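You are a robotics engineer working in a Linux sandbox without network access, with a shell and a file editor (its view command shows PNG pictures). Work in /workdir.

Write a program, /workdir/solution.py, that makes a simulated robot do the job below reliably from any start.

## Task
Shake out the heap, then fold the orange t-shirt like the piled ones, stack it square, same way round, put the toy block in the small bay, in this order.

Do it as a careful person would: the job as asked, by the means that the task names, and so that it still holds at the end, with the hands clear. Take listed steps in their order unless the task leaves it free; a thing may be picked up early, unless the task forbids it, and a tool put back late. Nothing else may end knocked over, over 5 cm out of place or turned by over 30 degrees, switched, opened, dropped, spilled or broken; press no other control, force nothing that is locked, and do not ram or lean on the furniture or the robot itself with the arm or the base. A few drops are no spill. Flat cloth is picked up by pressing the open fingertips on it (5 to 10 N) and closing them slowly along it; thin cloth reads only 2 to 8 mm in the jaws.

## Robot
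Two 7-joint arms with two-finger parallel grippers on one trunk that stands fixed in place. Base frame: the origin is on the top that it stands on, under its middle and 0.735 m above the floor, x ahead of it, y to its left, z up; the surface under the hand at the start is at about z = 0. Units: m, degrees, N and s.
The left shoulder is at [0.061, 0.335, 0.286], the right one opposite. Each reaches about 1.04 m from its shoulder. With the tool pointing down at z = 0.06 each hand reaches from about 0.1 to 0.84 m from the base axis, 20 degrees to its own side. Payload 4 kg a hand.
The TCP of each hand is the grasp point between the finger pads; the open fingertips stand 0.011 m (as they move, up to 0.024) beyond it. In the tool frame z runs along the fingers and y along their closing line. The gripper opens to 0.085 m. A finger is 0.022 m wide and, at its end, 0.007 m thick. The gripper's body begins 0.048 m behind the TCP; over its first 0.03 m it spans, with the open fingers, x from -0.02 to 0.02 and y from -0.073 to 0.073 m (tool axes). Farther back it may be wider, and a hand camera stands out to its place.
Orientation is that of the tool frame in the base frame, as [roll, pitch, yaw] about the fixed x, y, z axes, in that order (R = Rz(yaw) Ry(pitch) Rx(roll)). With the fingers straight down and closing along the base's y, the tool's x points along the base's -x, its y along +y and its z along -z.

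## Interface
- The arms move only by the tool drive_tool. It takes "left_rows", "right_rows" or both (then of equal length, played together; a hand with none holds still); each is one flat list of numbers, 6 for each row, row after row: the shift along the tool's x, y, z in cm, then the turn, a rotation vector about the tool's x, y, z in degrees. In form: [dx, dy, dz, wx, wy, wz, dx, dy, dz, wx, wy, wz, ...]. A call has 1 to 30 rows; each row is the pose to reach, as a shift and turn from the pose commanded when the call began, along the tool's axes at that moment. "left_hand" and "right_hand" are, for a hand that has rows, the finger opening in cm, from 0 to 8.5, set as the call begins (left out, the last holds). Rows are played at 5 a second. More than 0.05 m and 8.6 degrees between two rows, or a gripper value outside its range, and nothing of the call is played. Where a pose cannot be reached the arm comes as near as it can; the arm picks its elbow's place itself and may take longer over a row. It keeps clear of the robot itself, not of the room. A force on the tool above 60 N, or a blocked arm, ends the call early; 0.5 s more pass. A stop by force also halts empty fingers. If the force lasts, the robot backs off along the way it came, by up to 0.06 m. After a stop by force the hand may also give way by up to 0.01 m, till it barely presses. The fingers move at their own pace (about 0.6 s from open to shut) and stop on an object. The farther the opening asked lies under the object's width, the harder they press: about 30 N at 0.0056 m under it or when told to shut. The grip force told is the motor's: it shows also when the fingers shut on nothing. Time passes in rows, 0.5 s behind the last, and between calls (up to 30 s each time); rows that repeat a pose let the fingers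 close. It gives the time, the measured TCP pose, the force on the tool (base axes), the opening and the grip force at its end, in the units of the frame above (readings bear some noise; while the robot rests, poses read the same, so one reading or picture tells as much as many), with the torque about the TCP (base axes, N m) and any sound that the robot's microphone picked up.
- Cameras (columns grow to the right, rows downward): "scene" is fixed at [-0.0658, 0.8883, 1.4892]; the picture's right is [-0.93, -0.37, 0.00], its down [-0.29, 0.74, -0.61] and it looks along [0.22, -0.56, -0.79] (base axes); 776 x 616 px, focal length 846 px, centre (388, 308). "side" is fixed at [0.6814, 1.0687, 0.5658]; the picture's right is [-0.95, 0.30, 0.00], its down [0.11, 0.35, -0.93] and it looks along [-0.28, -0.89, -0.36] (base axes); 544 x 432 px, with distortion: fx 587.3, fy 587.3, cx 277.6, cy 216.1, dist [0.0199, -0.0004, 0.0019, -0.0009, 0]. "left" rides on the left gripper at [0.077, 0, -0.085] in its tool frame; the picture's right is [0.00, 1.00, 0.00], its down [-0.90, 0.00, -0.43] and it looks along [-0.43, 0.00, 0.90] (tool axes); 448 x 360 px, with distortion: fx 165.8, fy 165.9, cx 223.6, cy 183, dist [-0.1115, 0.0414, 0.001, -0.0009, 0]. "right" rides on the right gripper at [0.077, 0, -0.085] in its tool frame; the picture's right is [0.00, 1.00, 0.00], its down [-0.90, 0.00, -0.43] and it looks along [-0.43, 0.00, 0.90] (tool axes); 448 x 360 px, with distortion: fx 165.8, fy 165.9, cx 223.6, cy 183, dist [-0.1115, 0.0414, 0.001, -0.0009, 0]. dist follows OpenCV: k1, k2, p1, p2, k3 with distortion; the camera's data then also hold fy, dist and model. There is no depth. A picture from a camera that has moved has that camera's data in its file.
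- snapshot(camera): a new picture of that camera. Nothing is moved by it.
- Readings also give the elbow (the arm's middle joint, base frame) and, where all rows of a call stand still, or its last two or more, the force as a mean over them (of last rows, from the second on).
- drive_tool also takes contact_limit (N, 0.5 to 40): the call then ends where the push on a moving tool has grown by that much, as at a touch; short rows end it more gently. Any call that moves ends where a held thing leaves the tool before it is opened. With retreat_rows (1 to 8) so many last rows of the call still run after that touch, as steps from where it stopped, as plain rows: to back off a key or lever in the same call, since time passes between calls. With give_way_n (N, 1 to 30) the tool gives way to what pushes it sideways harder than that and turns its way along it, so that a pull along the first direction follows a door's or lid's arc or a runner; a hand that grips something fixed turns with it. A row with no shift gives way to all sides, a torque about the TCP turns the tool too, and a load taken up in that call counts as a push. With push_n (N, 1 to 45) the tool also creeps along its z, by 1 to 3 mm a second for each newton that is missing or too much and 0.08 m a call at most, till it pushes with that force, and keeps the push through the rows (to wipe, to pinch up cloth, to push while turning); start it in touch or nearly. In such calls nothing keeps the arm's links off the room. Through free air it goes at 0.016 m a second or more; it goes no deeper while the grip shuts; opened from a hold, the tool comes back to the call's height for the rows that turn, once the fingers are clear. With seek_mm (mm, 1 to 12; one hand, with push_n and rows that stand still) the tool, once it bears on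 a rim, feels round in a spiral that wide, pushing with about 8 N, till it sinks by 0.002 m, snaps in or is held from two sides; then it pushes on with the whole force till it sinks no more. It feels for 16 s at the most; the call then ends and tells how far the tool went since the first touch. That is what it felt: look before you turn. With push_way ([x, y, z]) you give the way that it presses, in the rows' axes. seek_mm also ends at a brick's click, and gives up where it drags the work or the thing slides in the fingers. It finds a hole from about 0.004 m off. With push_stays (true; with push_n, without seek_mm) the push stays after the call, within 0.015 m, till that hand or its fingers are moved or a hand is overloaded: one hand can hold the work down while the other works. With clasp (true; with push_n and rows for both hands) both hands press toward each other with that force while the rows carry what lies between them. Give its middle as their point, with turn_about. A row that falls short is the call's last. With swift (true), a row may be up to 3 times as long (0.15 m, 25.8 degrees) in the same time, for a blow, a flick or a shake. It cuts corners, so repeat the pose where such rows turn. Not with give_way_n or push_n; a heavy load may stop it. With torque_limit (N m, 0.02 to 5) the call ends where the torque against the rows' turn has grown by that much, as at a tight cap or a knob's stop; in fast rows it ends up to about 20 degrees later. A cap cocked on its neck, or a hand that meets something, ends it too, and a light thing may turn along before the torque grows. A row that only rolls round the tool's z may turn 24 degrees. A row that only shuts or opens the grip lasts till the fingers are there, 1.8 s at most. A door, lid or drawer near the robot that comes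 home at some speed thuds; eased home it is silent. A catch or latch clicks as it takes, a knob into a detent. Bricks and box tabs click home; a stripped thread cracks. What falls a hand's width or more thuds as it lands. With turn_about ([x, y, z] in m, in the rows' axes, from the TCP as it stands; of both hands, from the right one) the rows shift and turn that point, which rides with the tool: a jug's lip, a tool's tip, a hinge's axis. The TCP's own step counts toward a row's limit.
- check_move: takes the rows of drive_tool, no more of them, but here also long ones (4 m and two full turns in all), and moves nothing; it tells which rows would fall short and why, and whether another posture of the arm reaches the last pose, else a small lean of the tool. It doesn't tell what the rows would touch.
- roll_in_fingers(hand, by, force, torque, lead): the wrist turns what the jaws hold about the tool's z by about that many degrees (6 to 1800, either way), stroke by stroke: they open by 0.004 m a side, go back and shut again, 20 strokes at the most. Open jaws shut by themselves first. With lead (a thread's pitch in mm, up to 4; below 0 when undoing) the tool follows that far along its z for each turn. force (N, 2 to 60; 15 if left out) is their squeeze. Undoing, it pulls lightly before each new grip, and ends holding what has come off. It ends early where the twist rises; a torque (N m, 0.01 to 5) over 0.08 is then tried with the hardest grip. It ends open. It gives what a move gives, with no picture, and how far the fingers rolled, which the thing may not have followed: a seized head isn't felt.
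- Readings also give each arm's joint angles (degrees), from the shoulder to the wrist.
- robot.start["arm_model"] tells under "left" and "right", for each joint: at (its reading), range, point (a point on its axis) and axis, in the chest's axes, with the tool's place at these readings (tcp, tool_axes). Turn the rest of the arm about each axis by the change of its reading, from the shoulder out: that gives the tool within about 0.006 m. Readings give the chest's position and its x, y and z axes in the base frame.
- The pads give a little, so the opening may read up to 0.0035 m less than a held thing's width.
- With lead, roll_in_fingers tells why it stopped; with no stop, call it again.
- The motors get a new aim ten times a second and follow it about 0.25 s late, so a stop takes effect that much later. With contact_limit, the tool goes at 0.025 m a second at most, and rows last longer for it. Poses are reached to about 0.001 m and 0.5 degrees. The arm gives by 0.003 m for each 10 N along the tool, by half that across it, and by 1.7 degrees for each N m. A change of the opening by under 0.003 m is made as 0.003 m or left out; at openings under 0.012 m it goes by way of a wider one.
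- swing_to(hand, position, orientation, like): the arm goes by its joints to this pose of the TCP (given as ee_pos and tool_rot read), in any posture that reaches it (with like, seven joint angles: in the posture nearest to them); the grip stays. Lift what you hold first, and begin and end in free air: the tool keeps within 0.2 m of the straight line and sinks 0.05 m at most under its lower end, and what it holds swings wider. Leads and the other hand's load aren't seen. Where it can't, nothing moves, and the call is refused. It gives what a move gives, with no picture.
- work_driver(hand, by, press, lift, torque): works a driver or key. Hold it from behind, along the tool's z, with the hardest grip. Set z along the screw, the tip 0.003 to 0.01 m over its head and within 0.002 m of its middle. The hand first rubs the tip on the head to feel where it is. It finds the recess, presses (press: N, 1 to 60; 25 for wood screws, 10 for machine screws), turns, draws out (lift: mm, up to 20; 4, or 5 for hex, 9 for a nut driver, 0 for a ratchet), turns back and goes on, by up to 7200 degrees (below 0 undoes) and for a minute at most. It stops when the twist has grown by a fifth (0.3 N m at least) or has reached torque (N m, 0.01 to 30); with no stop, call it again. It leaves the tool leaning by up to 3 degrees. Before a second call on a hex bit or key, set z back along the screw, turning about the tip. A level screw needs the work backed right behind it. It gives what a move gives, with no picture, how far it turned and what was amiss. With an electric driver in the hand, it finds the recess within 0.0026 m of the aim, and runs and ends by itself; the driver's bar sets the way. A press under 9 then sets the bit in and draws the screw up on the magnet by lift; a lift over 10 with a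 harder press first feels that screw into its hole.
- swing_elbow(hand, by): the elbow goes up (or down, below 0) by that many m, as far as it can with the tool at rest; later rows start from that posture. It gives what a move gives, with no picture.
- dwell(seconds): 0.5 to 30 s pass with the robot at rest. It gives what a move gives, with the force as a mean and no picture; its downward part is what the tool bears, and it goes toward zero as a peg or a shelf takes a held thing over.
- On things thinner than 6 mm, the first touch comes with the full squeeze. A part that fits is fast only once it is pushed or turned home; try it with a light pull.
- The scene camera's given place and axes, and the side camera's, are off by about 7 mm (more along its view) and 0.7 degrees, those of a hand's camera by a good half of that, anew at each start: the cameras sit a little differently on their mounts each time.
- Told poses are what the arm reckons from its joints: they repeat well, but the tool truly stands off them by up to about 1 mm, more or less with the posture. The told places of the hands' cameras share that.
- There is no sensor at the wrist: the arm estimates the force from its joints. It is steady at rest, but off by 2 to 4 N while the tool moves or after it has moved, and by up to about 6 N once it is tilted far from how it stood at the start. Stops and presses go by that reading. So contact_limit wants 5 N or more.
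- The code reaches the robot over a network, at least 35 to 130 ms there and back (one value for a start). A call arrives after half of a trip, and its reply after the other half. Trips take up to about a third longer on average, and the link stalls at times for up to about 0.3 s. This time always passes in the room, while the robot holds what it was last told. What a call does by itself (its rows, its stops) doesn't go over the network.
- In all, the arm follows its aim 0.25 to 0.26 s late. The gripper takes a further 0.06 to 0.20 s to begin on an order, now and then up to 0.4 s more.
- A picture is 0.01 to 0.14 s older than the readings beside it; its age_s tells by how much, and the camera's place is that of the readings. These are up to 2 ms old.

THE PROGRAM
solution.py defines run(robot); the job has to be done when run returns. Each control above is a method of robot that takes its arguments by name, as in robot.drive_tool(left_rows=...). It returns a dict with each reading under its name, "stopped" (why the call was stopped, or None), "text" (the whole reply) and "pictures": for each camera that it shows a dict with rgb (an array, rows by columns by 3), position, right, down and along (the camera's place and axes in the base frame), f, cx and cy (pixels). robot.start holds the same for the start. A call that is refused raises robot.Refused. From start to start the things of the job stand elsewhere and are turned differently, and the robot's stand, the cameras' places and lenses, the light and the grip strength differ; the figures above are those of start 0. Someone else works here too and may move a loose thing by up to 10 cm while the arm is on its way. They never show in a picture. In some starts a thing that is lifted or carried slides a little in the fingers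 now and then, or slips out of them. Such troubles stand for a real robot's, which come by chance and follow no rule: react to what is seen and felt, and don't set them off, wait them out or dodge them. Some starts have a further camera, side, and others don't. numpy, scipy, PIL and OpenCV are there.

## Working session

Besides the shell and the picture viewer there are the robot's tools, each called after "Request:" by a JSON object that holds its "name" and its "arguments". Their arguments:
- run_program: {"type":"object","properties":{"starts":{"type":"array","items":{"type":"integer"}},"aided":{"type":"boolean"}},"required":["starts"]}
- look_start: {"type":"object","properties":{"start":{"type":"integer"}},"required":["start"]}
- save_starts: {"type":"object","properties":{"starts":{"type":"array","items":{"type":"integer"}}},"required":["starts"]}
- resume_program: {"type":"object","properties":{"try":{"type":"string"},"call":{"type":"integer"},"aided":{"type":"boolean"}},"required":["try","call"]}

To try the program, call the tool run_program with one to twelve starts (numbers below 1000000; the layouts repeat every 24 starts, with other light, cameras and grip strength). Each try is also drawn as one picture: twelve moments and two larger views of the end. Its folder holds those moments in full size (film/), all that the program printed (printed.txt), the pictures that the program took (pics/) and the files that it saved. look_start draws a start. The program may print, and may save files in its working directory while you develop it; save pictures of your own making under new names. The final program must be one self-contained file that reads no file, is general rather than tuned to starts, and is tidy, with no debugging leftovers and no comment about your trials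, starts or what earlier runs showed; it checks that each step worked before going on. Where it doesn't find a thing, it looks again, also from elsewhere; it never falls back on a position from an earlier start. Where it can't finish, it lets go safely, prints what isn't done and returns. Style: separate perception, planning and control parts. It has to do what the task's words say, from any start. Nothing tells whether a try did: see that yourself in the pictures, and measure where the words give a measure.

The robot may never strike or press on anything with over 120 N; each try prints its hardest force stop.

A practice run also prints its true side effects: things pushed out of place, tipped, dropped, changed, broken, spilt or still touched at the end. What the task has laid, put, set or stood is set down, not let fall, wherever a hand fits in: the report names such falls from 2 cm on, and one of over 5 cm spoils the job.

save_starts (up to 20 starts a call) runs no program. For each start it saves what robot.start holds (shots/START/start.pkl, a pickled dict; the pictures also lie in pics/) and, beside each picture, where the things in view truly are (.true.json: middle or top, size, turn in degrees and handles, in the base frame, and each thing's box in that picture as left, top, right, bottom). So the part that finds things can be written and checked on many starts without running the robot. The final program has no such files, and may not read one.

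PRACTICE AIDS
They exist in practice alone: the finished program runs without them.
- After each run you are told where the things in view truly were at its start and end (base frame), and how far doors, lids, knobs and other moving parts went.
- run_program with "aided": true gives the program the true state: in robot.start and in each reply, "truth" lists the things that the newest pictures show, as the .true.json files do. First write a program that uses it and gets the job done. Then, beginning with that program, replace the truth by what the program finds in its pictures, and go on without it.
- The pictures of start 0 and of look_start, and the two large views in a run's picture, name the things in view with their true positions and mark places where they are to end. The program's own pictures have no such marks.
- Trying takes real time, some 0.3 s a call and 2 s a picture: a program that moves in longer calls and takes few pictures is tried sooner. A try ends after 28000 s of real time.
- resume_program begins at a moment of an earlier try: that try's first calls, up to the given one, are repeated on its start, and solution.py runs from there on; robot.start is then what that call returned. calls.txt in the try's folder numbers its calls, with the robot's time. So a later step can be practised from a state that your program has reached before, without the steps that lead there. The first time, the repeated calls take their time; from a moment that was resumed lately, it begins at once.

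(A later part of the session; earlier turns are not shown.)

Request:
{"name": "run_program", "arguments": {"starts": [5472,5498,5523,5550,5575,5602,5629,5656,5681,5706,5731,5757], "aided": true}}

```text
start 5472: the program ran to its end; ended at 255 s after 130 calls; force stops 0; side effects: none; picture: runs/033_start5472/film.png
truly, at the start (base frame, m): orange t-shirt middle [0.646, -0.04, 0.032], its own corners (two of the hem, then the upper outer ends) [[0.567, -0.034, 0.001], [0.64, -0.036, 0.001], [0.682, -0.145, 0.001], [0.602, 0.043, 0.001]], the middle of its top edge [0.726, -0.074, 0.005], 21% lying open; toy block middle [0.347, 0.271, 0.02], turned -72.0 degrees; small bay top [0.247, -0.442, 0.005], turned -83.0 degrees; folded teal t-shirt middle [0.415, -0.418, 0.036], turned -82.0 degrees; folded blue t-shirt middle [0.429, -0.42, 0.015], turned -85.0 degrees; memory tray middle [0.385, -0.425, 0.009], turned -83.0 degrees
truly, at the end (base frame, m): orange t-shirt middle [0.402, -0.416, 0.062], its own corners (two of the hem, then the upper outer ends) [[0.504, -0.355, 0.052], [0.515, -0.459, 0.058], [0.433, -0.364, 0.06], [0.432, -0.47, 0.063]], the middle of its top edge [0.509, -0.389, 0.057], 25% lying open; toy block middle [0.247, -0.445, 0.025], turned 97.0 degrees; small bay top [0.247, -0.442, 0.005], turned -83.0 degrees; folded teal t-shirt middle [0.415, -0.418, 0.036], turned -82.0 degrees; memory tray middle [0.385, -0.425, 0.009], turned -83.0 degrees; folded blue t-shirt middle [0.429, -0.42, 0.015], turned -85.0 degrees; brown shipping box back bottom flap middle [0.011, -0.441, -0.123], turned to 0.0 degrees (shut 90.0, open 0.0); brown shipping box front bottom flap middle [0.011, -0.271, -0.133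], turned to 0.0 degrees (shut 90.0, open 0.0); brown shipping box left bottom flap middle [0.015, -0.236, -0.126], turned to 0.0 degrees (shut 90.0, open 0.0)
truly, parts that move: brown shipping box left bottom flap turns from 90 (shut) to 0 (open) degrees: 0 at the start, 0 to 0 on the way, 0 at the end; brown shipping box front bottom flap turns from 90 (shut) to 0 (open) degrees: 0 at the start, 0 to 0 on the way, 0 at the end; brown shipping box back bottom flap turns from 90 (shut) to 0 (open) degrees: 0 at the start, 0 to 0 on the way, 0 at the end
The shirt is folded and stacked, and the block is in the small bay.

start 5498: the program ran to its end; ended at 273 s after 132 calls; force stops 0; side effects: none; picture: runs/033_start5498/film.png
truly, at the start (base frame, m): orange t-shirt middle [0.666, 0.065, 0.032], its own corners (two of the hem, then the upper outer ends) [[0.588, 0.055, 0.001], [0.659, 0.068, 0.001], [0.722, -0.031, 0.001], [0.606, 0.137, 0.001]], the middle of its top edge [0.752, 0.048, 0.005], 21% lying open; toy block middle [0.301, 0.299, 0.02], turned -73.0 degrees; small bay top [0.204, -0.505, 0.005], turned -83.0 degrees; folded teal t-shirt middle [0.372, -0.479, 0.036], turned -81.0 degrees; folded blue t-shirt middle [0.386, -0.48, 0.015], turned -84.0 degrees; memory tray middle [0.342, -0.487, 0.009], turned -83.0 degrees; blue towel middle [0.677, -0.417, 0.01], its own corners [[0.546, -0.601, 0.001], [0.767, -0.64, 0.001], [0.752, -0.189, 0.001], [0.578, -0.227, 0.001]], 59% lying open
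truly, at the end (base frame, m): orange t-shirt middle [0.362, -0.479, 0.062], its own corners (two of the hem, then the upper outer ends) [[0.451, -0.415, 0.058], [0.477, -0.53, 0.055], [0.415, -0.444, 0.061], [0.389, -0.533, 0.064]], the middle of its top edge [0.463, -0.476, 0.05], 26% lying open; toy block middle [0.205, -0.507, 0.025], turned 7.0 degrees; small bay top [0.204, -0.505, 0.005], turned -83.0 degrees; folded teal t-shirt middle [0.372, -0.479, 0.036], turned -81.0 degrees; memory tray middle [0.342, -0.487, 0.009], turned -83.0 degrees; folded blue t-shirt middle [0.386, -0.48, 0.015], turned -84.0 degrees
The shirt is folded and stacked, and the block is in the small bay.

start 5523: the program ran to its end; ended at 238 s after 117 calls; force stops 0; side effects: none; picture: runs/033_start5523/film.png
truly, at the start (base frame, m): orange t-shirt middle [0.709, 0.169, 0.032], its own corners (two of the hem, then the upper outer ends) [[0.632, 0.151, 0.001], [0.702, 0.171, 0.001], [0.774, 0.08, 0.001], [0.643, 0.235, 0.001]], the middle of its top edge [0.796, 0.16, 0.005], 20% lying open; toy block middle [0.388, 0.463, 0.02], turned -97.0 degrees; small bay top [0.234, -0.313, 0.005], turned -68.0 degrees; folded teal t-shirt middle [0.39, -0.246, 0.036], turned -67.0 degrees; folded blue t-shirt middle [0.403, -0.25, 0.015], turned -69.0 degrees; memory tray middle [0.363, -0.261, 0.009], turned -68.0 degrees
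truly, at the end (base frame, m): orange t-shirt middle [0.38, -0.248, 0.061], its own corners (two of the hem, then the upper outer ends) [[0.452, -0.183, 0.054], [0.497, -0.26, 0.052], [0.366, -0.186, 0.056], [0.373, -0.22, 0.066]], the middle of its top edge [0.476, -0.212, 0.048], 24% lying open; toy block middle [0.241, -0.309, 0.025], turned -159.0 degrees; small bay top [0.234, -0.313, 0.005], turned -68.0 degrees; folded teal t-shirt middle [0.39, -0.246, 0.036], turned -67.0 degrees; memory tray middle [0.363, -0.261, 0.009], turned -68.0 degrees; folded blue t-shirt middle [0.403, -0.25, 0.015], turned -69.0 degrees
The shirt is folded and stacked, and the block is in the small bay.

start 5550: the program ran to its end; ended at 239 s after 121 calls; force stops 0; side effects: none; picture: runs/033_start5550/film.png
truly, at the start (base frame, m): orange t-shirt middle [0.631, -0.012, 0.032], its own corners (two of the hem, then the upper outer ends) [[0.552, -0.016, 0.001], [0.624, -0.008, 0.001], [0.681, -0.11, 0.001], [0.576, 0.065, 0.001]], the middle of its top edge [0.715, -0.034, 0.005], 20% lying open; toy block middle [0.385, 0.291, 0.02], turned -67.0 degrees; small bay top [0.257, -0.448, 0.005], turned -92.0 degrees; folded teal t-shirt middle [0.427, -0.45, 0.036], turned -91.0 degrees; folded blue t-shirt middle [0.437, -0.459, 0.015], turned -93.0 degrees; memory tray middle [0.396, -0.452, 0.009], turned -92.0 degrees
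truly, at the end (base frame, m): orange t-shirt middle [0.425, -0.447, 0.06], its own corners (two of the hem, then the upper outer ends) [[0.524, -0.413, 0.057], [0.533, -0.524, 0.051], [0.473, -0.394, 0.058], [0.458, -0.502, 0.066]], the middle of its top edge [0.527, -0.439, 0.052], 26% lying open; toy block middle [0.261, -0.446, 0.025], turned -2.0 degrees; small bay top [0.257, -0.448, 0.005], turned -92.0 degrees; folded teal t-shirt middle [0.427, -0.45, 0.036], turned -91.0 degrees; memory tray middle [0.396, -0.452, 0.009], turned -92.0 degrees; folded blue t-shirt middle [0.437, -0.459, 0.015], turned -93.0 degrees
The shirt is folded and stacked, and the block is in the small bay.

start 5575: the program ran to its end; ended at 118 s after 89 calls; force stops 0; side effects: none; picture: runs/033_start5575/film.png
truly, at the start (base frame, m): orange t-shirt middle [0.48, 0.159, 0.032], its own corners (two of the hem, then the upper outer ends) [[0.435, 0.093, 0.001], [0.473, 0.155, 0.001], [0.588, 0.137, 0.001], [0.386, 0.163, 0.001]], the middle of its top edge [0.55, 0.211, 0.005], 21% lying open; toy block middle [0.02, 0.149, 0.02], turned -25.0 degrees; small bay top [0.453, -0.422, 0.005], turned -41.0 degrees; folded teal t-shirt middle [0.563, -0.292, 0.036], turned -40.0 degrees; folded blue t-shirt middle [0.576, -0.285, 0.015], turned -43.0 degrees; memory tray middle [0.545, -0.318, 0.009], turned -41.0 degrees; packet of paper clips middle [0.532, 0.352, 0.021], turned -42.0 degrees; packet of labels middle [0.452, 0.426, 0.025], turned -48.0 degrees
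truly, at the end (base frame, m): orange t-shirt middle [0.285, 0.087, 0.007], its own corners (two of the hem, then the upper outer ends) [[0.332, 0.315, 0.002], [0.524, 0.066, 0.004], [0.358, -0.135, 0.001], [0.109, 0.172, 0.017]], the middle of its top edge [0.32, 0.111, 0.006], 64% lying open; toy block middle [0.02, 0.149, 0.02], turned -25.0 degrees; small bay top [0.453, -0.422, 0.005], turned -41.0 degrees; folded teal t-shirt middle [0.563, -0.292, 0.036], turned -40.0 degrees; folded blue t-shirt middle [0.576, -0.285, 0.015], turned -43.0 degrees
truly, parts that move: brown shipping box left wall turns from 90 (shut) to 0 (open) degrees: 2 at the start, 2 to 2 on the way, 2 at the end; brown shipping box back wall turns from 90 (shut) to 0 (open) degrees: 178 at the start, 178 to 178 on the way, 178 at the end
Stopped at shaking out the shirt: the arms have no clear way. Not done: shaking out the shirt; folding its sides; folding it in half; stacking it; putting the block in the small bay

start 5602: the program ran to its end; ended at 257 s after 124 calls; force stops 0; side effects: none; picture: runs/033_start5602/film.png
truly, at the start (base frame, m): orange t-shirt middle [0.681, 0.275, 0.032], its own corners (two of the hem, then the upper outer ends) [[0.603, 0.288, 0.001], [0.675, 0.28, 0.001], [0.708, 0.169, 0.001], [0.644, 0.362, 0.001]], the middle of its top edge [0.758, 0.235, 0.005], 21% lying open; toy block middle [0.363, 0.556, 0.02], turned -99.0 degrees; small bay top [0.21, -0.212, 0.005], turned -89.0 degrees; folded teal t-shirt middle [0.38, -0.205, 0.036], turned -87.0 degrees; folded blue t-shirt middle [0.391, -0.211, 0.015], turned -90.0 degrees; memory tray middle [0.349, -0.209, 0.009], turned -89.0 degrees
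truly, at the end (base frame, m): orange t-shirt middle [0.368, -0.197, 0.059], its own corners (two of the hem, then the upper outer ends) [[0.466, -0.154, 0.052], [0.465, -0.235, 0.057], [0.403, -0.144, 0.06], [0.391, -0.248, 0.069]], the middle of its top edge [0.471, -0.183, 0.051], 26% lying open; toy block middle [0.211, -0.214, 0.025], turned 91.0 degrees; small bay top [0.21, -0.212, 0.005], turned -89.0 degrees; folded teal t-shirt middle [0.38, -0.205, 0.036], turned -87.0 degrees; memory tray middle [0.349, -0.209, 0.009], turned -89.0 degrees; folded blue t-shirt middle [0.391, -0.211, 0.015], turned -90.0 degrees; brown shipping box back bottom flap middle [0.011, -0.191, -0.123], turned to 0.0 degrees (shut 90.0, open 0.0); brown shipping box front bottom flap middle [0.011, -0.021, -0.133], turned to 0.0 degrees (shut 90.0, open 0.0); brown shipping box left bottom flap middle [0.015, 0.014, -0.126], turned to 0.0 degrees (shut 90.0, open 0.0)
truly, parts that move: brown shipping box left bottom flap turns from 90 (shut) to 0 (open) degrees: 0 at the start, 0 to 0 on the way, 0 at the end; brown shipping box front bottom flap turns from 90 (shut) to 0 (open) degrees: 0 at the start, 0 to 0 on the way, 0 at the end; brown shipping box back bottom flap turns from 90 (shut) to 0 (open) degrees: 0 at the start, 0 to 0 on the way, 0 at the end
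The shirt is folded and stacked, and the block is in the small bay.

start 5629: the program ran to its end; ended at 243 s after 123 calls; force stops 0; side effects: none; picture: runs/033_start5629/film.png
truly, at the start (base frame, m): orange t-shirt middle [0.646, -0.011, 0.032], its own corners (two of the hem, then the upper outer ends) [[0.568, 0.003, 0.001], [0.64, -0.006, 0.001], [0.672, -0.118, 0.001], [0.61, 0.077, 0.001]], the middle of its top edge [0.723, -0.051, 0.005], 20% lying open; toy block middle [0.389, 0.256, 0.02], turned -108.0 degrees; small bay top [0.238, -0.431, 0.005], turned -108.0 degrees; folded teal t-shirt middle [0.401, -0.48, 0.036], turned -107.0 degrees
truly, at the end (base frame, m): orange t-shirt middle [0.394, -0.472, 0.062], its own corners (two of the hem, then the upper outer ends) [[0.476, -0.464, 0.057], [0.469, -0.557, 0.051], [0.453, -0.422, 0.063], [0.42, -0.525, 0.065]], the middle of its top edge [0.502, -0.5, 0.048], 26% lying open; toy block middle [0.24, -0.435, 0.025], turned 72.0 degrees; small bay top [0.238, -0.431, 0.005], turned -108.0 degrees; folded teal t-shirt middle [0.401, -0.48, 0.036], turned -107.0 degrees; memory tray middle [0.37, -0.473, 0.009], turned -108.0 degrees; folded blue t-shirt middle [0.407, -0.49, 0.015], turned -109.0 degrees
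The shirt is folded and stacked, and the block is in the small bay.

start 5656: the program ran to its end; ended at 244 s after 120 calls; force stops 0; side effects: none; picture: runs/033_start5656/film.png
truly, at the start (base frame, m): orange t-shirt middle [0.645, 0.215, 0.032], its own corners (two of the hem, then the upper outer ends) [[0.565, 0.215, 0.001], [0.638, 0.219, 0.001], [0.688, 0.114, 0.001], [0.594, 0.295, 0.001]], the middle of its top edge [0.727, 0.188, 0.005], 20% lying open; toy block middle [0.373, 0.562, 0.02], turned -97.0 degrees; small bay top [0.223, -0.242, 0.005], turned -73.0 degrees; folded teal t-shirt middle [0.384, -0.187, 0.036], turned -71.0 degrees; folded blue t-shirt middle [0.397, -0.188, 0.015], turned -74.0 degrees; memory tray middle [0.355, -0.2, 0.009], turned -73.0 degrees
truly, at the end (base frame, m): orange t-shirt middle [0.373, -0.184, 0.059], its own corners (two of the hem, then the upper outer ends) [[0.425, -0.063, 0.047], [0.487, -0.207, 0.051], [0.379, -0.139, 0.051], [0.395, -0.204, 0.064]], the middle of its top edge [0.49, -0.161, 0.048], 30% lying open; toy block middle [0.227, -0.247, 0.025], turned -161.0 degrees; small bay top [0.223, -0.242, 0.005], turned -73.0 degrees; folded teal t-shirt middle [0.384, -0.187, 0.036], turned -71.0 degrees; memory tray middle [0.355, -0.2, 0.009], turned -73.0 degrees; folded blue t-shirt middle [0.397, -0.188, 0.015], turned -74.0 degrees
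The shirt is folded and stacked, and the block is in the small bay.

start 5681: the program ran to its end; ended at 291 s after 137 calls; force stops 0; side effects: none; picture: runs/033_start5681/film.png
truly, at the start (base frame, m): orange t-shirt middle [0.63, 0.015, 0.032], its own corners (two of the hem, then the upper outer ends) [[0.556, -0.015, 0.001], [0.622, 0.016, 0.001], [0.709, -0.062, 0.001], [0.553, 0.07, 0.001]], the middle of its top edge [0.716, 0.021, 0.005], 21% lying open; toy block middle [0.336, 0.238, 0.02], turned -86.0 degrees; small bay top [0.175, -0.555, 0.005], turned -93.0 degrees; packet of paper clips middle [0.825, 0.023, 0.021], turned -87.0 degrees; folded teal t-shirt middle [0.345, -0.562, 0.036], turned -92.0 degrees; packet of labels middle [0.821, 0.131, 0.025], turned -93.0 degrees; packet of rubber bands middle [0.829, -0.091, 0.03], turned -90.0 degrees; folded blue t-shirt middle [0.355, -0.573, 0.015], turned -95.0 degrees; blue towel middle [0.677, -0.467, 0.01], its own corners [[0.546, -0.651, 0.001], [0.767, -0.69, 0.001], [0.752, -0.239, 0.001], [0.578, -0.277, 0.001]], 59% lying open; memory tray middle [0.314, -0.564, 0.009], turned -93.0 degrees
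truly, at the end (base frame, m): orange t-shirt middle [0.341, -0.565, 0.061], its own corners (two of the hem, then the upper outer ends) [[0.435, -0.534, 0.053], [0.446, -0.614, 0.052], [0.381, -0.491, 0.056], [0.376, -0.629, 0.07]], the middle of its top edge [0.449, -0.585, 0.05], 24% lying open; toy block middle [0.177, -0.559, 0.025], turned 177.0 degrees; small bay top [0.175, -0.555, 0.005], turned -93.0 degrees; folded teal t-shirt middle [0.345, -0.562, 0.036], turned -92.0 degrees; memory tray middle [0.314, -0.564, 0.009], turned -93.0 degrees; folded blue t-shirt middle [0.355, -0.573, 0.015], turned -95.0 degrees
The shirt is folded and stacked, and the block is in the small bay.

start 5706: the program ran to its end; ended at 251 s after 122 calls; force stops 0; side effects: none; picture: runs/033_start5706/film.png
truly, at the start (base frame, m): orange t-shirt middle [0.71, 0.113, 0.032], its own corners (two of the hem, then the upper outer ends) [[0.632, 0.125, 0.001], [0.704, 0.117, 0.001], [0.737, 0.005, 0.001], [0.673, 0.199, 0.001]], the middle of its top edge [0.787, 0.072, 0.005], 20% lying open; toy block middle [0.35, 0.317, 0.02], turned -79.0 degrees; small bay top [0.279, -0.304, 0.005], turned -102.0 degrees; folded teal t-shirt middle [0.446, -0.336, 0.036], turned -101.0 degrees; folded blue t-shirt middle [0.454, -0.35, 0.015], turned -104.0 degrees; memory tray middle [0.415, -0.333, 0.009], turned -102.0 degrees
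truly, at the end (base frame, m): orange t-shirt middle [0.443, -0.334, 0.061], its own corners (two of the hem, then the upper outer ends) [[0.533, -0.324, 0.056], [0.518, -0.414, 0.056], [0.512, -0.32, 0.066], [0.464, -0.397, 0.068]], the middle of its top edge [0.554, -0.347, 0.048], 27% lying open; toy block middle [0.283, -0.306, 0.025], turned 168.0 degrees; small bay top [0.279, -0.304, 0.005], turned -102.0 degrees; folded teal t-shirt middle [0.446, -0.336, 0.036], turned -101.0 degrees; memory tray middle [0.415, -0.333, 0.009], turned -102.0 degrees; folded blue t-shirt middle [0.454, -0.35, 0.015], turned -104.0 degrees
The shirt is folded and stacked, and the block is in the small bay.

start 5731: the program ran to its end; ended at 258 s after 130 calls; force stops 0; side effects: none; picture: runs/033_start5731/film.png
truly, at the start (base frame, m): orange t-shirt middle [0.62, 0.02, 0.032], its own corners (two of the hem, then the upper outer ends) [[0.541, 0.017, 0.001], [0.613, 0.024, 0.001], [0.668, -0.079, 0.001], [0.566, 0.098, 0.001]], the middle of its top edge [0.704, -0.004, 0.005], 21% lying open; toy block middle [0.312, 0.286, 0.02], turned -95.0 degrees; small bay top [0.191, -0.437, 0.005], turned -85.0 degrees; folded teal t-shirt middle [0.36, -0.419, 0.036], turned -84.0 degrees; folded blue t-shirt middle [0.374, -0.422, 0.015], turned -86.0 degrees; memory tray middle [0.329, -0.425, 0.009], turned -85.0 degrees; blue towel middle [0.677, -0.417, 0.01], its own corners [[0.546, -0.601, 0.001], [0.767, -0.64, 0.001], [0.752, -0.189, 0.001], [0.578, -0.227, 0.001]], 59% lying open; packet of drawing pins middle [0.825, -0.266, 0.021], turned -87.0 degrees; packet of price tags middle [0.821, -0.153, 0.025], turned -93.0 degrees
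truly, at the end (base frame, m): orange t-shirt middle [0.353, -0.42, 0.061], its own corners (two of the hem, then the upper outer ends) [[0.447, -0.364, 0.052], [0.458, -0.464, 0.056], [0.409, -0.386, 0.066], [0.388, -0.461, 0.069]], the middle of its top edge [0.449, -0.406, 0.048], 26% lying open; toy block middle [0.195, -0.439, 0.025], turned -85.0 degrees; small bay top [0.191, -0.437, 0.005], turned -85.0 degrees; folded teal t-shirt middle [0.36, -0.419, 0.036], turned -84.0 degrees; memory tray middle [0.329, -0.425, 0.009], turned -85.0 degrees; folded blue t-shirt middle [0.374, -0.422, 0.015], turned -86.0 degrees
The shirt is folded and stacked, and the block is in the small bay.

start 5757: the program ran to its end; ended at 337 s after 169 calls; force stops 0; side effects: none; picture: runs/033_start5757/film.png
truly, at the start (base frame, m): orange t-shirt middle [0.637, 0.138, 0.032], its own corners (two of the hem, then the upper outer ends) [[0.559, 0.124, 0.001], [0.63, 0.14, 0.001], [0.698, 0.046, 0.001], [0.573, 0.207, 0.001]], the middle of its top edge [0.723, 0.125, 0.005], 21% lying open; toy block middle [0.359, 0.4, 0.02], turned -104.0 degrees; small bay top [0.217, -0.449, 0.005], turned -69.0 degrees; folded teal t-shirt middle [0.375, -0.385, 0.036], turned -68.0 degrees; folded blue t-shirt middle [0.388, -0.388, 0.015], turned -71.0 degrees; memory tray middle [0.347, -0.399, 0.009], turned -69.0 degrees
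truly, at the end (base frame, m): orange t-shirt middle [0.366, -0.388, 0.061], its own corners (two of the hem, then the upper outer ends) [[0.437, -0.323, 0.055], [0.49, -0.464, 0.039], [0.39, -0.334, 0.068], [0.423, -0.414, 0.062]], the middle of its top edge [0.464, -0.337, 0.048], 27% lying open; toy block middle [0.221, -0.447, 0.025], turned 21.0 degrees; small bay top [0.217, -0.449, 0.005], turned -69.0 degrees; folded teal t-shirt middle [0.375, -0.385, 0.036], turned -68.0 degrees; memory tray middle [0.347, -0.399, 0.009], turned -69.0 degrees; folded blue t-shirt middle [0.388, -0.388, 0.015], turned -71.0 degrees
The shirt is folded and stacked, and the block is in the small bay.
```

```bash
cd /workdir && python -m tools.fin 33 && cp out/a.png out/b.png && python -m tools.overlay 33; grep -n "SETBACK\|CRASH" runs/033_start*/log.txt | cut -c1-160
```

```text
5472 T 211x172 all [223 187] w [171 163 169 176 184 183] off [-3  6] -0.4 | box 108,71 -98,92 -107,-68 77,-85 neck [97 16] top 83 open 0.25
5498 T 206x178 all [222 204] w [173 167 175 185 203 185] off [-3 -1] -4.3 | box 82,82 -96,94 -105,-67 80,-101 neck [ 90 -11] top 88 open 0.26
5523 T 205x167 all [224 183] w [160 160 160 169 180 177] off [-5  6] 1.5 | box 74,90 -97,78 -100,-77 105,-67 neck [92 -2] top 87 open 0.24
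5550 T 204x180 all [217 196] w [168 162 176 188 194 192] off [5 4] 1.6 | box 84,99 -100,83 -90,-78 97,-93 neck [100  13] top 85 open 0.26
5575 -
5602 T 209x181 all [229 188] w [185 183 181 182 181 179] off [-3 10] 1.3 | box 78,101 -104,93 -109,-78 97,-72 neck [92 17] top 86 open 0.26
5629 T 217x173 all [227 183] w [170 160 173 179 180 167] off [2 7] 2.0 | box -106,83 -100,-77 115,-55 92,93 neck [102  10] top 86 open 0.26
5656 T 223x193 all [231 199] w [199 191 192 197 193 171] off [4 7] -0.7 | box 79,103 -104,93 -96,-87 111,-82 neck [109 -10] top 83 open 0.30
5681 T 218x165 all [234 176] w [157 159 160 168 173 162] off [ 2 -2] -1.6 | box 105,67 -94,74 -102,-71 123,-69 neck [105 -19] top 82 open 0.24
5706 T 222x185 all [232 195] w [181 177 182 189 193 184] off [3 4] -0.8 | box -99,90 -97,-82 92,-91 100,89 neck [108  10] top 86 open 0.27
5731 T 205x192 all [220 206] w [174 174 187 198 204 202] off [-2 -1] -0.8 | box 86,89 -101,85 -101,-83 82,-103 neck [90  4] top 89 open 0.26
5757 T 217x191 all [228 208] w [172 176 186 197 205 180] off [-1 -2] -2.7 | box 90,90 -106,83 -106,-73 84,-109 neck [101  11] top 89 open 0.27
33 5472/ 0  210  172  218  184  203  167    9    7    2    6   12    8    6    9   -7    6   83   -2
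33 5498/ 2  207  179  218  203  199  178    9   13    5   11   14   12    8   13   -5   -5   76   -2
33 5523/ 3  206  167  221  181  200  161   14    7    2    8   15    9    8   11    0    6   76    0
33 5550/ 6  203  179  213  198  196  177    8    5    5   10   12    7    9   10    2    0   80    6
33 5602/10  209  181  226  184  203  174   13    5    4    2   16    8    8    6   -3   10   84   -0
33 5629/13  217  172  226  180  205  165    5    6    3    5   11    9    8    9   -0    8   83    1
33 5656/16  222  192  229  197  212  183    6    3    1    2   11    7    6    7    1    2   88    0
33 5681/17  218  165  230  175  210  158   13    7    1    4   16   11    6    7    4  -10   79    2
33 5706/18  220  185  230  195  211  177    9    2    1    8   14    7    6   11    4   -0   83   -0
33 5731/19  204  190  218  203  197  186   12    5    2    9   14    8    6   10   -0   -5   81    0
33 5757/21  215  190  222  205  205  186    8    7    3    9   13   11    8    9   -3   -4   79    1
             fit  fit  min  min  pct  pct outF outL outB outR pF   pL   pB   pR  offA offL fill turn
mean        212  179  223  191  204  174   10    6    3    7   13    9    7    9   -1    1   81    1
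sd            6    9    6   10    5    9    3    3    1    3    2    2    1    2    3    6    4    2
runs/033_start5575/log.txt:140:SETBACK spread the arms have no clear way
runs/033_start5575/log.txt:167:SETBACK spread the arms have no clear way
runs/033_start5575/log.txt:194:SETBACK spread the arms have no clear way
runs/033_start5575/log.txt:221:SETBACK spread the arms have no clear way
runs/033_start5575/log.txt:248:SETBACK spread the arms have no clear way
runs/033_start5575/log.txt:275:SETBACK spread the arms have no clear way
runs/033_start5575/log.txt:302:SETBACK spread the arms have no clear way
runs/033_start5575/log.txt:329:SETBACK spread the arms have no clear way
runs/033_start5575/log.txt:356:SETBACK spread the arms have no clear way
runs/033_start5575/log.txt:383:SETBACK spread the arms have no clear way
runs/033_start5575/log.txt:410:SETBACK spread the arms have no clear way
```

View /workdir/out/b.png

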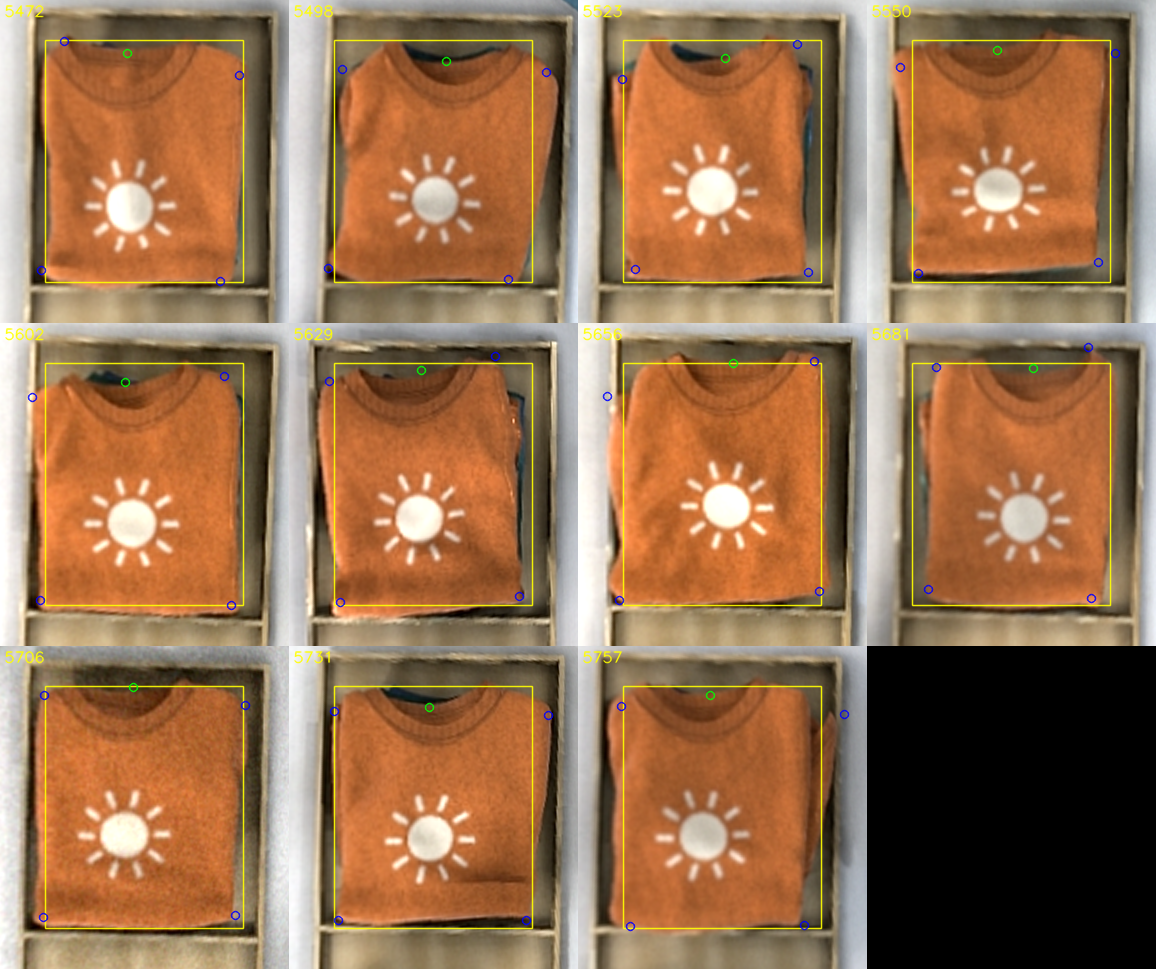

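View /workdir/runs/033_start5575/film.png

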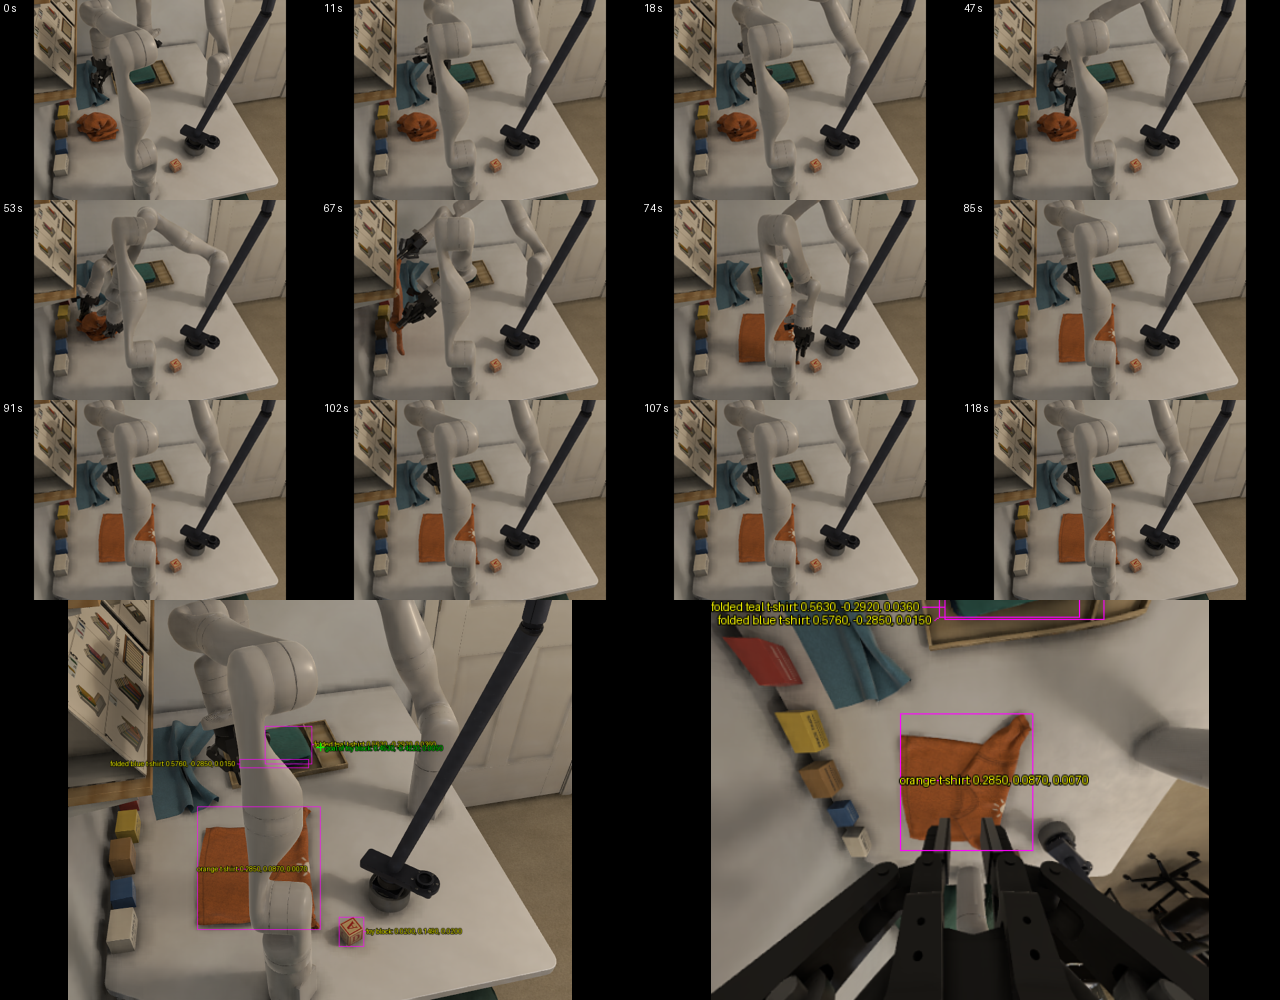

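```bash
cd /workdir && sed -n 60,200p runs/033_start5575/log.txt | cut -c1-260 | grep -v "^      off" ; cat tools/s.py; sed -n 1,40p tools/stages.py
```

```text
     elbows_up True 
   #15 drive_tool 8 {} t 42.9 real 3 None
      l [0.3452, 0.1785, 0.2903] [-0.8, 1.5, 1.3] w 0.0195 0.1 [  52    8    5  105   21   76 -123]
      r [0.4789, 0.0185, 0.287] [-1.9, -0.3, 2.5] w 0.0195 0.1 [ 29  21  -7  89 -10  52 -55]
   #16 drive_tool 8 {} t 45.1 real 2 None
      l [0.3539, 0.18, 0.2215] [-1.2, 2.7, 0.2] w 0.0195 0.0 [ 43  10   2 115  18  59 -80]
      r [0.5489, 0.0739, 0.2215] [1.3, -0.7, 0.8] w 0.0195 0.0 [ 14  33 -26  95  -6  22  -5]
   #17 swing_to 0 {'hand': 'right', 'position': [0.5496075627715283, 0.0735384193813268, 0.22137400417146713], 'like': [32.256748507274864, 29.991124665515635, 0.0, 95.01087201021404, -37.58792114762247, 26.66050879224981, 20.34808252955703], 'orientation': [-
      l [0.3539, 0.1797, 0.2216] [-1.1, 2.7, 0.2] w 0.0195 0.1 [ 43  10   2 115  18  59 -80]
      r [0.5494, 0.074, 0.2214] [0.3, 0.8, -0.4] w 0.0195 0.1 [ 31  30  -1  95 -37  27  21]
   #18 drive_tool 8 {} t 49.9 real 3 None
      l [0.3592, 0.1809, 0.0914] [-2.2, 1.5, 0.9] w 0.0195 0.1 [ 46  23   5 133  40  24 -74]
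      r [0.611, 0.1235, 0.0911] [-0.5, 0.1, 0.8] w 0.0195 0.1 [ 31  51  -5  77 -23  28  47]
   #19 drive_tool 5 {'left_hand': 3.8, 'right_hand': 3.8} t 51.5 real 6 None
      l [0.3784, 0.1613, 0.0251] [-1.4, -0.4, 1.5] w 0.0378 0.0 [ 49  35  20 137  49  -5 -79]
      r [0.5928, 0.1478, 0.0273] [-2.3, 0.0, 5.8] w 0.0381 0.6 [ 33  57  -7  78 -23  19  47]
   #20 drive_tool 1 {'left_hand': 0, 'right_hand': 0} t 53.2 real 18 None
      l [0.3783, 0.1604, 0.0262] [-2.5, -0.5, 5.6] w 0.0038 30.1 [ 49  35  20 137  49  -6 -78]
      r [0.5934, 0.1484, 0.028] [-1.9, 0.4, 6.7] w 0.0029 30.0 [ 32  57  -7  78 -23  19  48]
   #21 drive_tool 9 {} t 55.9 real 83 None
      l [0.3304, 0.1848, 0.1269] [-1.2, 0.9, 1.8] w 0.0038 29.7 [ 54  18   7 131  31  36 -67]
      r [0.555, 0.0891, 0.1274] [0.5, -0.6, -0.3] w 0.0029 29.9 [ 49  41  17  89 -32  29   8]
   #22 drive_tool 9 {} t 58.2 real 115 None
      l [0.2691, 0.221, 0.1909] [-1.2, 1.0, -0.6] w 0.0038 30.0 [ 58   5   2 132  26  55 -64]
      r [0.5105, 0.0137, 0.1907] [-0.7, 1.1, 0.7] w 0.0029 29.5 [ 60  34  39  91 -34  51 -41]
   #23 swing_to 0 {'hand': 'right', 'position': [0.5114430266007255, 0.01368525593289774, 0.1902230093616222], 'like': [35.97519850313865, 31.038236501884192, 0.0, 89.15330324256428, -4.625826336914886, 44.7575720226442, -65.35004957951213], 'orientation': [-1
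      l [0.2694, 0.2212, 0.1906] [-1.2, 1.0, -0.7] w 0.0038 29.4 [ 58   5   2 131  26  55 -64]
      r [0.5116, 0.0137, 0.1897] [-0.8, -0.9, 0.0] w 0.0029 29.8 [ 36  31   1  89  -5  45 -64]
   #24 drive_tool 9 {} t 63.1 real 85 None
      l [0.1723, 0.2153, 0.405] [1.8, -1.4, -1.2] w 0.0035 29.7 [ 62  -9  -4 100  11 107 -55]
      r [0.4889, -0.09, 0.4047] [-4.4, 6.2, 0.3] w 0.0029 29.5 [ 30  14   6  74  -8  78 -67]
   #25 drive_tool 10 {'swift': True} t 66.8 real 74 None
      l [0.3122, 0.3527, 0.3202] [2.0, -1.2, -0.4] w 0.0035 30.1 [ 56  15  -2 129  47  92 -72]
      r [0.6326, 0.0446, 0.3238] [-3.2, 2.3, 1.4] w 0.0029 30.0 [-11  42 -39  89 -65  35  -6]
   #26 drive_tool 8 {} t 69.0 real 31 None
      l [0.2298, 0.2756, 0.2039] [2.9, -1.6, 0.9] w 0.0032 29.7 [ 56   4  -7 136  27  65 -70]
      r [0.5533, -0.0297, 0.2054] [-1.9, 3.3, 1.3] w 0.0026 29.7 [ 22  31  -2  88 -18  46 -57]
   #27 drive_tool 8 {} t 71.1 real 31 None
      l [0.1095, 0.1506, 0.0363] [2.5, 0.1, 0.1] w 0.0032 30.3 [ 74  34 -12 136  23  32 -98]
      r [0.4327, -0.1513, 0.0355] [-3.0, 2.9, 2.2] w 0.0026 30.1 [ 30  38   6 113  -7  30 -62]
   #28 drive_tool 6 {'left_hand': 4.0, 'right_hand': 4.0} t 73.5 real 26 None
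      l [0.0838, 0.1801, 0.0961] [-0.2, 0.3, 0.6] w 0.0403 0.1 [ 57  24 -26 137  10  44 -82]
      r [0.4628, -0.1801, 0.0944] [-0.2, 0.2, -0.1] w 0.0403 0.1 [ 25  32   7 107  -6  41 -59]
= spread None cpu 0.6
s1 strain 0 choices 4 clear 4
     l 26:-4,15 61:-9,12 96:-9,10 132:-15,2
     r -45:-1,1 -46:-3,3 -47:-4,4 -48:-5,6
     elbows_up True 
   #29 swing_to 0 {'hand': 'left', 'position': [0.08407847242713191, 0.1794557955232548, 0.09542796115415039], 'like': [77.65449476517958, 22.4759151425111, 0.0, 136.40031706653772, -2.88527778271258, 43.437093153453226, -66.1680307126588], 'orientation': [-15
      l [0.084, 0.1791, 0.0958] [-0.9, 0.3, -0.5] w 0.0403 0.1 [ 75  22  -2 137  -2  43 -66]
      r [0.4626, -0.1801, 0.094] [-0.1, 0.2, -0.1] w 0.0403 0.0 [ 25  32   7 107  -6  41 -59]
   #30 drive_tool 8 {'left_hand': 2.0, 'right_hand': 2.0} t 77.7 real 3 None
      l [0.1495, 0.1656, 0.182] [-1.6, 0.9, -0.1] w 0.0205 0.0 [  73    6   11  129    0   60 -100]
      r [0.4533, -0.1311, 0.1811] [-0.5, -0.3, 1.0] w 0.0195 0.1 [ 30  26   7  98  -6  58 -65]
   #31 drive_tool 8 {'left_hand': 2.0, 'right_hand': 2.0} t 79.8 real 3 None
      l [0.2162, 0.1511, 0.2693] [-1.3, 1.6, -1.0] w 0.0205 0.1 [  66    3   19  112   -1   78 -132]
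      r [0.4436, -0.0829, 0.2684] [-0.9, -0.6, -1.6] w 0.0195 0.1 [ 34  23   6  85  -8  74 -72]
   #32 drive_tool 8 {'left_hand': 2.0, 'right_hand': 2.0} t 82.0 real 4 None
      l [0.2845, 0.1378, 0.3562] [-2.4, 0.1, -1.3] w 0.0205 0.1 [  62    8   33   92  -10   96 -160]
      r [0.4339, -0.0339, 0.3554] [0.1, -0.9, 0.0] w 0.0195 0.0 [ 36  24   5  68 -10  90 -79]
  truth [0.285, 0.087, 0.007] [[0.332, 0.315, 0.002], [0.524, 0.066, 0.004], [0.358, -0.135, 0.001], [0.109, 0.172, 0.017]] [0.32, 0.111, 0.006] 0.64 0.039 [[0.087, 0.179, 0.017], [0.332, -0.144, 0.004], [0.524, 0.066, 0.004], [0.332, 0.315, 0.002]]
   #33 snap s1b_left
   #34 snap s1b_right
= is_spread False [0.429 0.199] 37.2 w 0.314 len 0.274 twist -3 True False [-0.285  0.191 -0.264 -0.224] cpu 0.2
flap strain 0 choices 3 clear 0
SETBACK spread the arms have no clear way
     l 132:-15,2
     r -48:-5,6
     elbows_up True 
   #35 drive_tool 1 {'left_hand': 3.55, 'right_hand': 3.55} t 83.3 real 1 None
      l [0.2845, 0.1378, 0.3562] [-2.2, 0.2, -1.1] w 0.0352 0.0 [  61    8   33   92  -10   96 -160]
      r [0.434, -0.0341, 0.3551] [0.2, -0.9, -0.2] w 0.0355 0.0 [ 36  24   5  68 -10  90 -79]
     l 132:-15,2
     r -48:-5,6
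     elbows_up True 
   #36 drive_tool 1 {} t 84.1 real 1 None
      l [0.2845, 0.1378, 0.3562] [-2.2, 0.2, -1.2] w 0.0352 0.0 [  61    8   33   92  -10   96 -160]
      r [0.434, -0.0342, 0.3551] [0.0, -1.0, -0.1] w 0.0355 0.0 [ 36  24   5  68 -10  90 -79]
s1 strain 0 choices 4 clear 4
     l 132:-15,2
     r -48:-5,6
     elbows_up True 
   #37 drive_tool 1 {'left_hand': 2.0, 'right_hand': 2.0} t 85.3 real 1 None
      l [0.2845, 0.1378, 0.3561] [-2.2, 0.2, -1.1] w 0.0205 0.0 [  61    8   33   92  -10   96 -160]
      r [0.434, -0.0341, 0.3551] [0.1, -1.0, -0.2] w 0.0195 0.0 [ 36  24   5  68 -10  90 -79]
   #38 snap s1c_left
   #39 snap s1c_right
= is_spread False [0.429 0.198] 37.3 w 0.314 len 0.274 twist -3 True False [-0.286  0.193 -0.264 -0.224] cpu 0.1
flap strain 0 choices 3 clear 0
SETBACK spread the arms have no clear way
     l 132:-15,2
     r -48:-5,6
     elbows_up True 
   #40 drive_tool 1 {'left_hand': 3.55, 'right_hand': 3.55} t 86.9 real 1 None
      l [0.2845, 0.1378, 0.3561] [-2.2, 0.2, -1.2] w 0.0352 0.1 [  61    8   33   92  -10   96 -160]
      r [0.434, -0.0341, 0.355] [0.0, -0.9, -0.2] w 0.0355 0.0 [ 36  24   5  68 -10  90 -79]
     l 132:-15,2
     r -48:-5,6
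     elbows_up True 
   #41 drive_tool 1 {} t 87.6 real 1 None
      l [0.2845, 0.1378, 0.3561] [-2.2, 0.3, -1.2] w 0.0352 0.1 [  61    8   33   92  -10   96 -160]
      r [0.434, -0.0341, 0.355] [0.1, -0.9, -0.3] w 0.0355 0.1 [ 36  24   5  68 -10  90 -79]
s1 strain 0 choices 4 clear 4
     l 132:-15,2
     r -48:-5,6
     elbows_up True 
   #42 drive_tool 1 {'left_hand': 2.0, 'right_hand': 2.0} t 88.6 real 1 None
      l [0.2845, 0.1378, 0.3561] [-2.2, 0.2, -1.2] w 0.0205 0.0 [  61    8   33   92  -10   96 -160]
      r [0.434, -0.0341, 0.355] [0.0, -1.0, -0.1] w 0.0195 0.1 [ 36  24   5  68 -10  90 -79]
   #43 snap s1d_left
   #44 snap s1d_right
= is_spread False [0.429 0.198] 37.4 w 0.314 len 0.273 twist -3 True False [-0.284  0.191 -0.265 -0.223] cpu 0.1
flap strain 0 choices 3 clear 0
SETBACK spread the arms have no clear way
     l 132:-15,2
     r -48:-5,6
     elbows_up True 
   #45 drive_tool 1 {'left_hand': 3.55, 'right_hand': 3.55} t 90.0 real 1 None
      l [0.2845, 0.1378, 0.3561] [-2.2, 0.2, -1.2] w 0.0352 0.1 [  61    8   33   92  -10   96 -160]
      r [0.4341, -0.0341, 0.355] [0.0, -1.0, -0.1] w 0.0355 0.0 [ 36  24   5  68 -10  90 -79]
from tools.v import *
import json,time
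def mod(parts=('a_head','b_see')):
    g={}; exec(compile(''.join(open(f'/workdir/src/{p}.py').read() for p in parts),'src','exec'),g)
    import types; return types.SimpleNamespace(**g)
def truth(i):
    T={}
    for f in glob.glob(f'/workdir/shots/{i}/pics/*.true.json'):
        for t in json.load(open(f))['things']: T[t['name']]=t
    return T
def start(i): return pk(f'/workdir/shots/{i}/start.pkl')
"""python -m tools.stages RUN tags [starts]: overhead views of the shirt at the tagged looks."""
from tools.s import *
S=mod()
def fused(d,tag,size=0.56,res=0.002,z=0.005,heading=None,centre=None):
    P=[pk(f) for f in sorted(glob.glob(f'{d}/{tag}_left.pkl')+glob.glob(f'{d}/{tag}_right.pkl'))]
    if not P: return None
    V=[S.View(p,0.03) for p in P]
    if centre is None:
        m=S.find_cloth(V,S.TABLE_GRID,z); centre=S.TABLE_GRID.points[m].mean(0) if m is not None else np.mean([p['position'][:2] for p in P],0)
    if heading is None: heading=S.heading_of(P[0]['position']-P[1]['position'])-90 if len(P)>1 else 0
    size=np.broadcast_to(size,2)
    g=S.Grid(S.Box(centre,heading,*size),res); X=np.dstack([g.points,np.full(g.points.shape[:2],z)]); out=np.zeros(X.shape); best=np.full(X.shape[:2],9.)
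    for v in V:
        u,w=v.project(X); im=cv2.remap(v.camera['rgb'].astype(np.float32),u,w,cv2.INTER_CUBIC)*np.median(v.image/(v.camera['rgb']+4.),axis=(0,1))
        dist=np.linalg.norm(X-v.position,axis=2)+(cv2.remap(v.clear,u,w,cv2.INTER_LINEAR)<0.99)-0.15*(v is V[-1]); k=dist<best; out[k]=im[k]; best=np.minimum(best,dist)
    return np.ascontiguousarray(np.clip(out*235,0,255).astype(np.uint8)[::-1,::-1,::-1])
if __name__=='__main__':
    run=int(sys.argv[1]); tags=sys.argv[2].split(','); res=float(sys.argv[3]); cols=int(sys.argv[4]); only=sys.argv[5:]
    ims=[];lab=[]
    for t in tags:
        for d in dirs(run):
            n=d.split('start')[-1]
            if only and n not in only: continue
            small=t[:2] in ('s4','s5','he')
            o=fused(d,t,0.34 if small else 0.54,res*(0.34/0.54 if small else 1),z=0.06 if t[:2]=='s5' else 0.015 if t[:2]=='s4' else 0.005)
            if o is not None: ims.append(o); lab.append(n+' '+t)
    cv2.imwrite('out/a.png',mont(ims,cols,1.0,lab))
```

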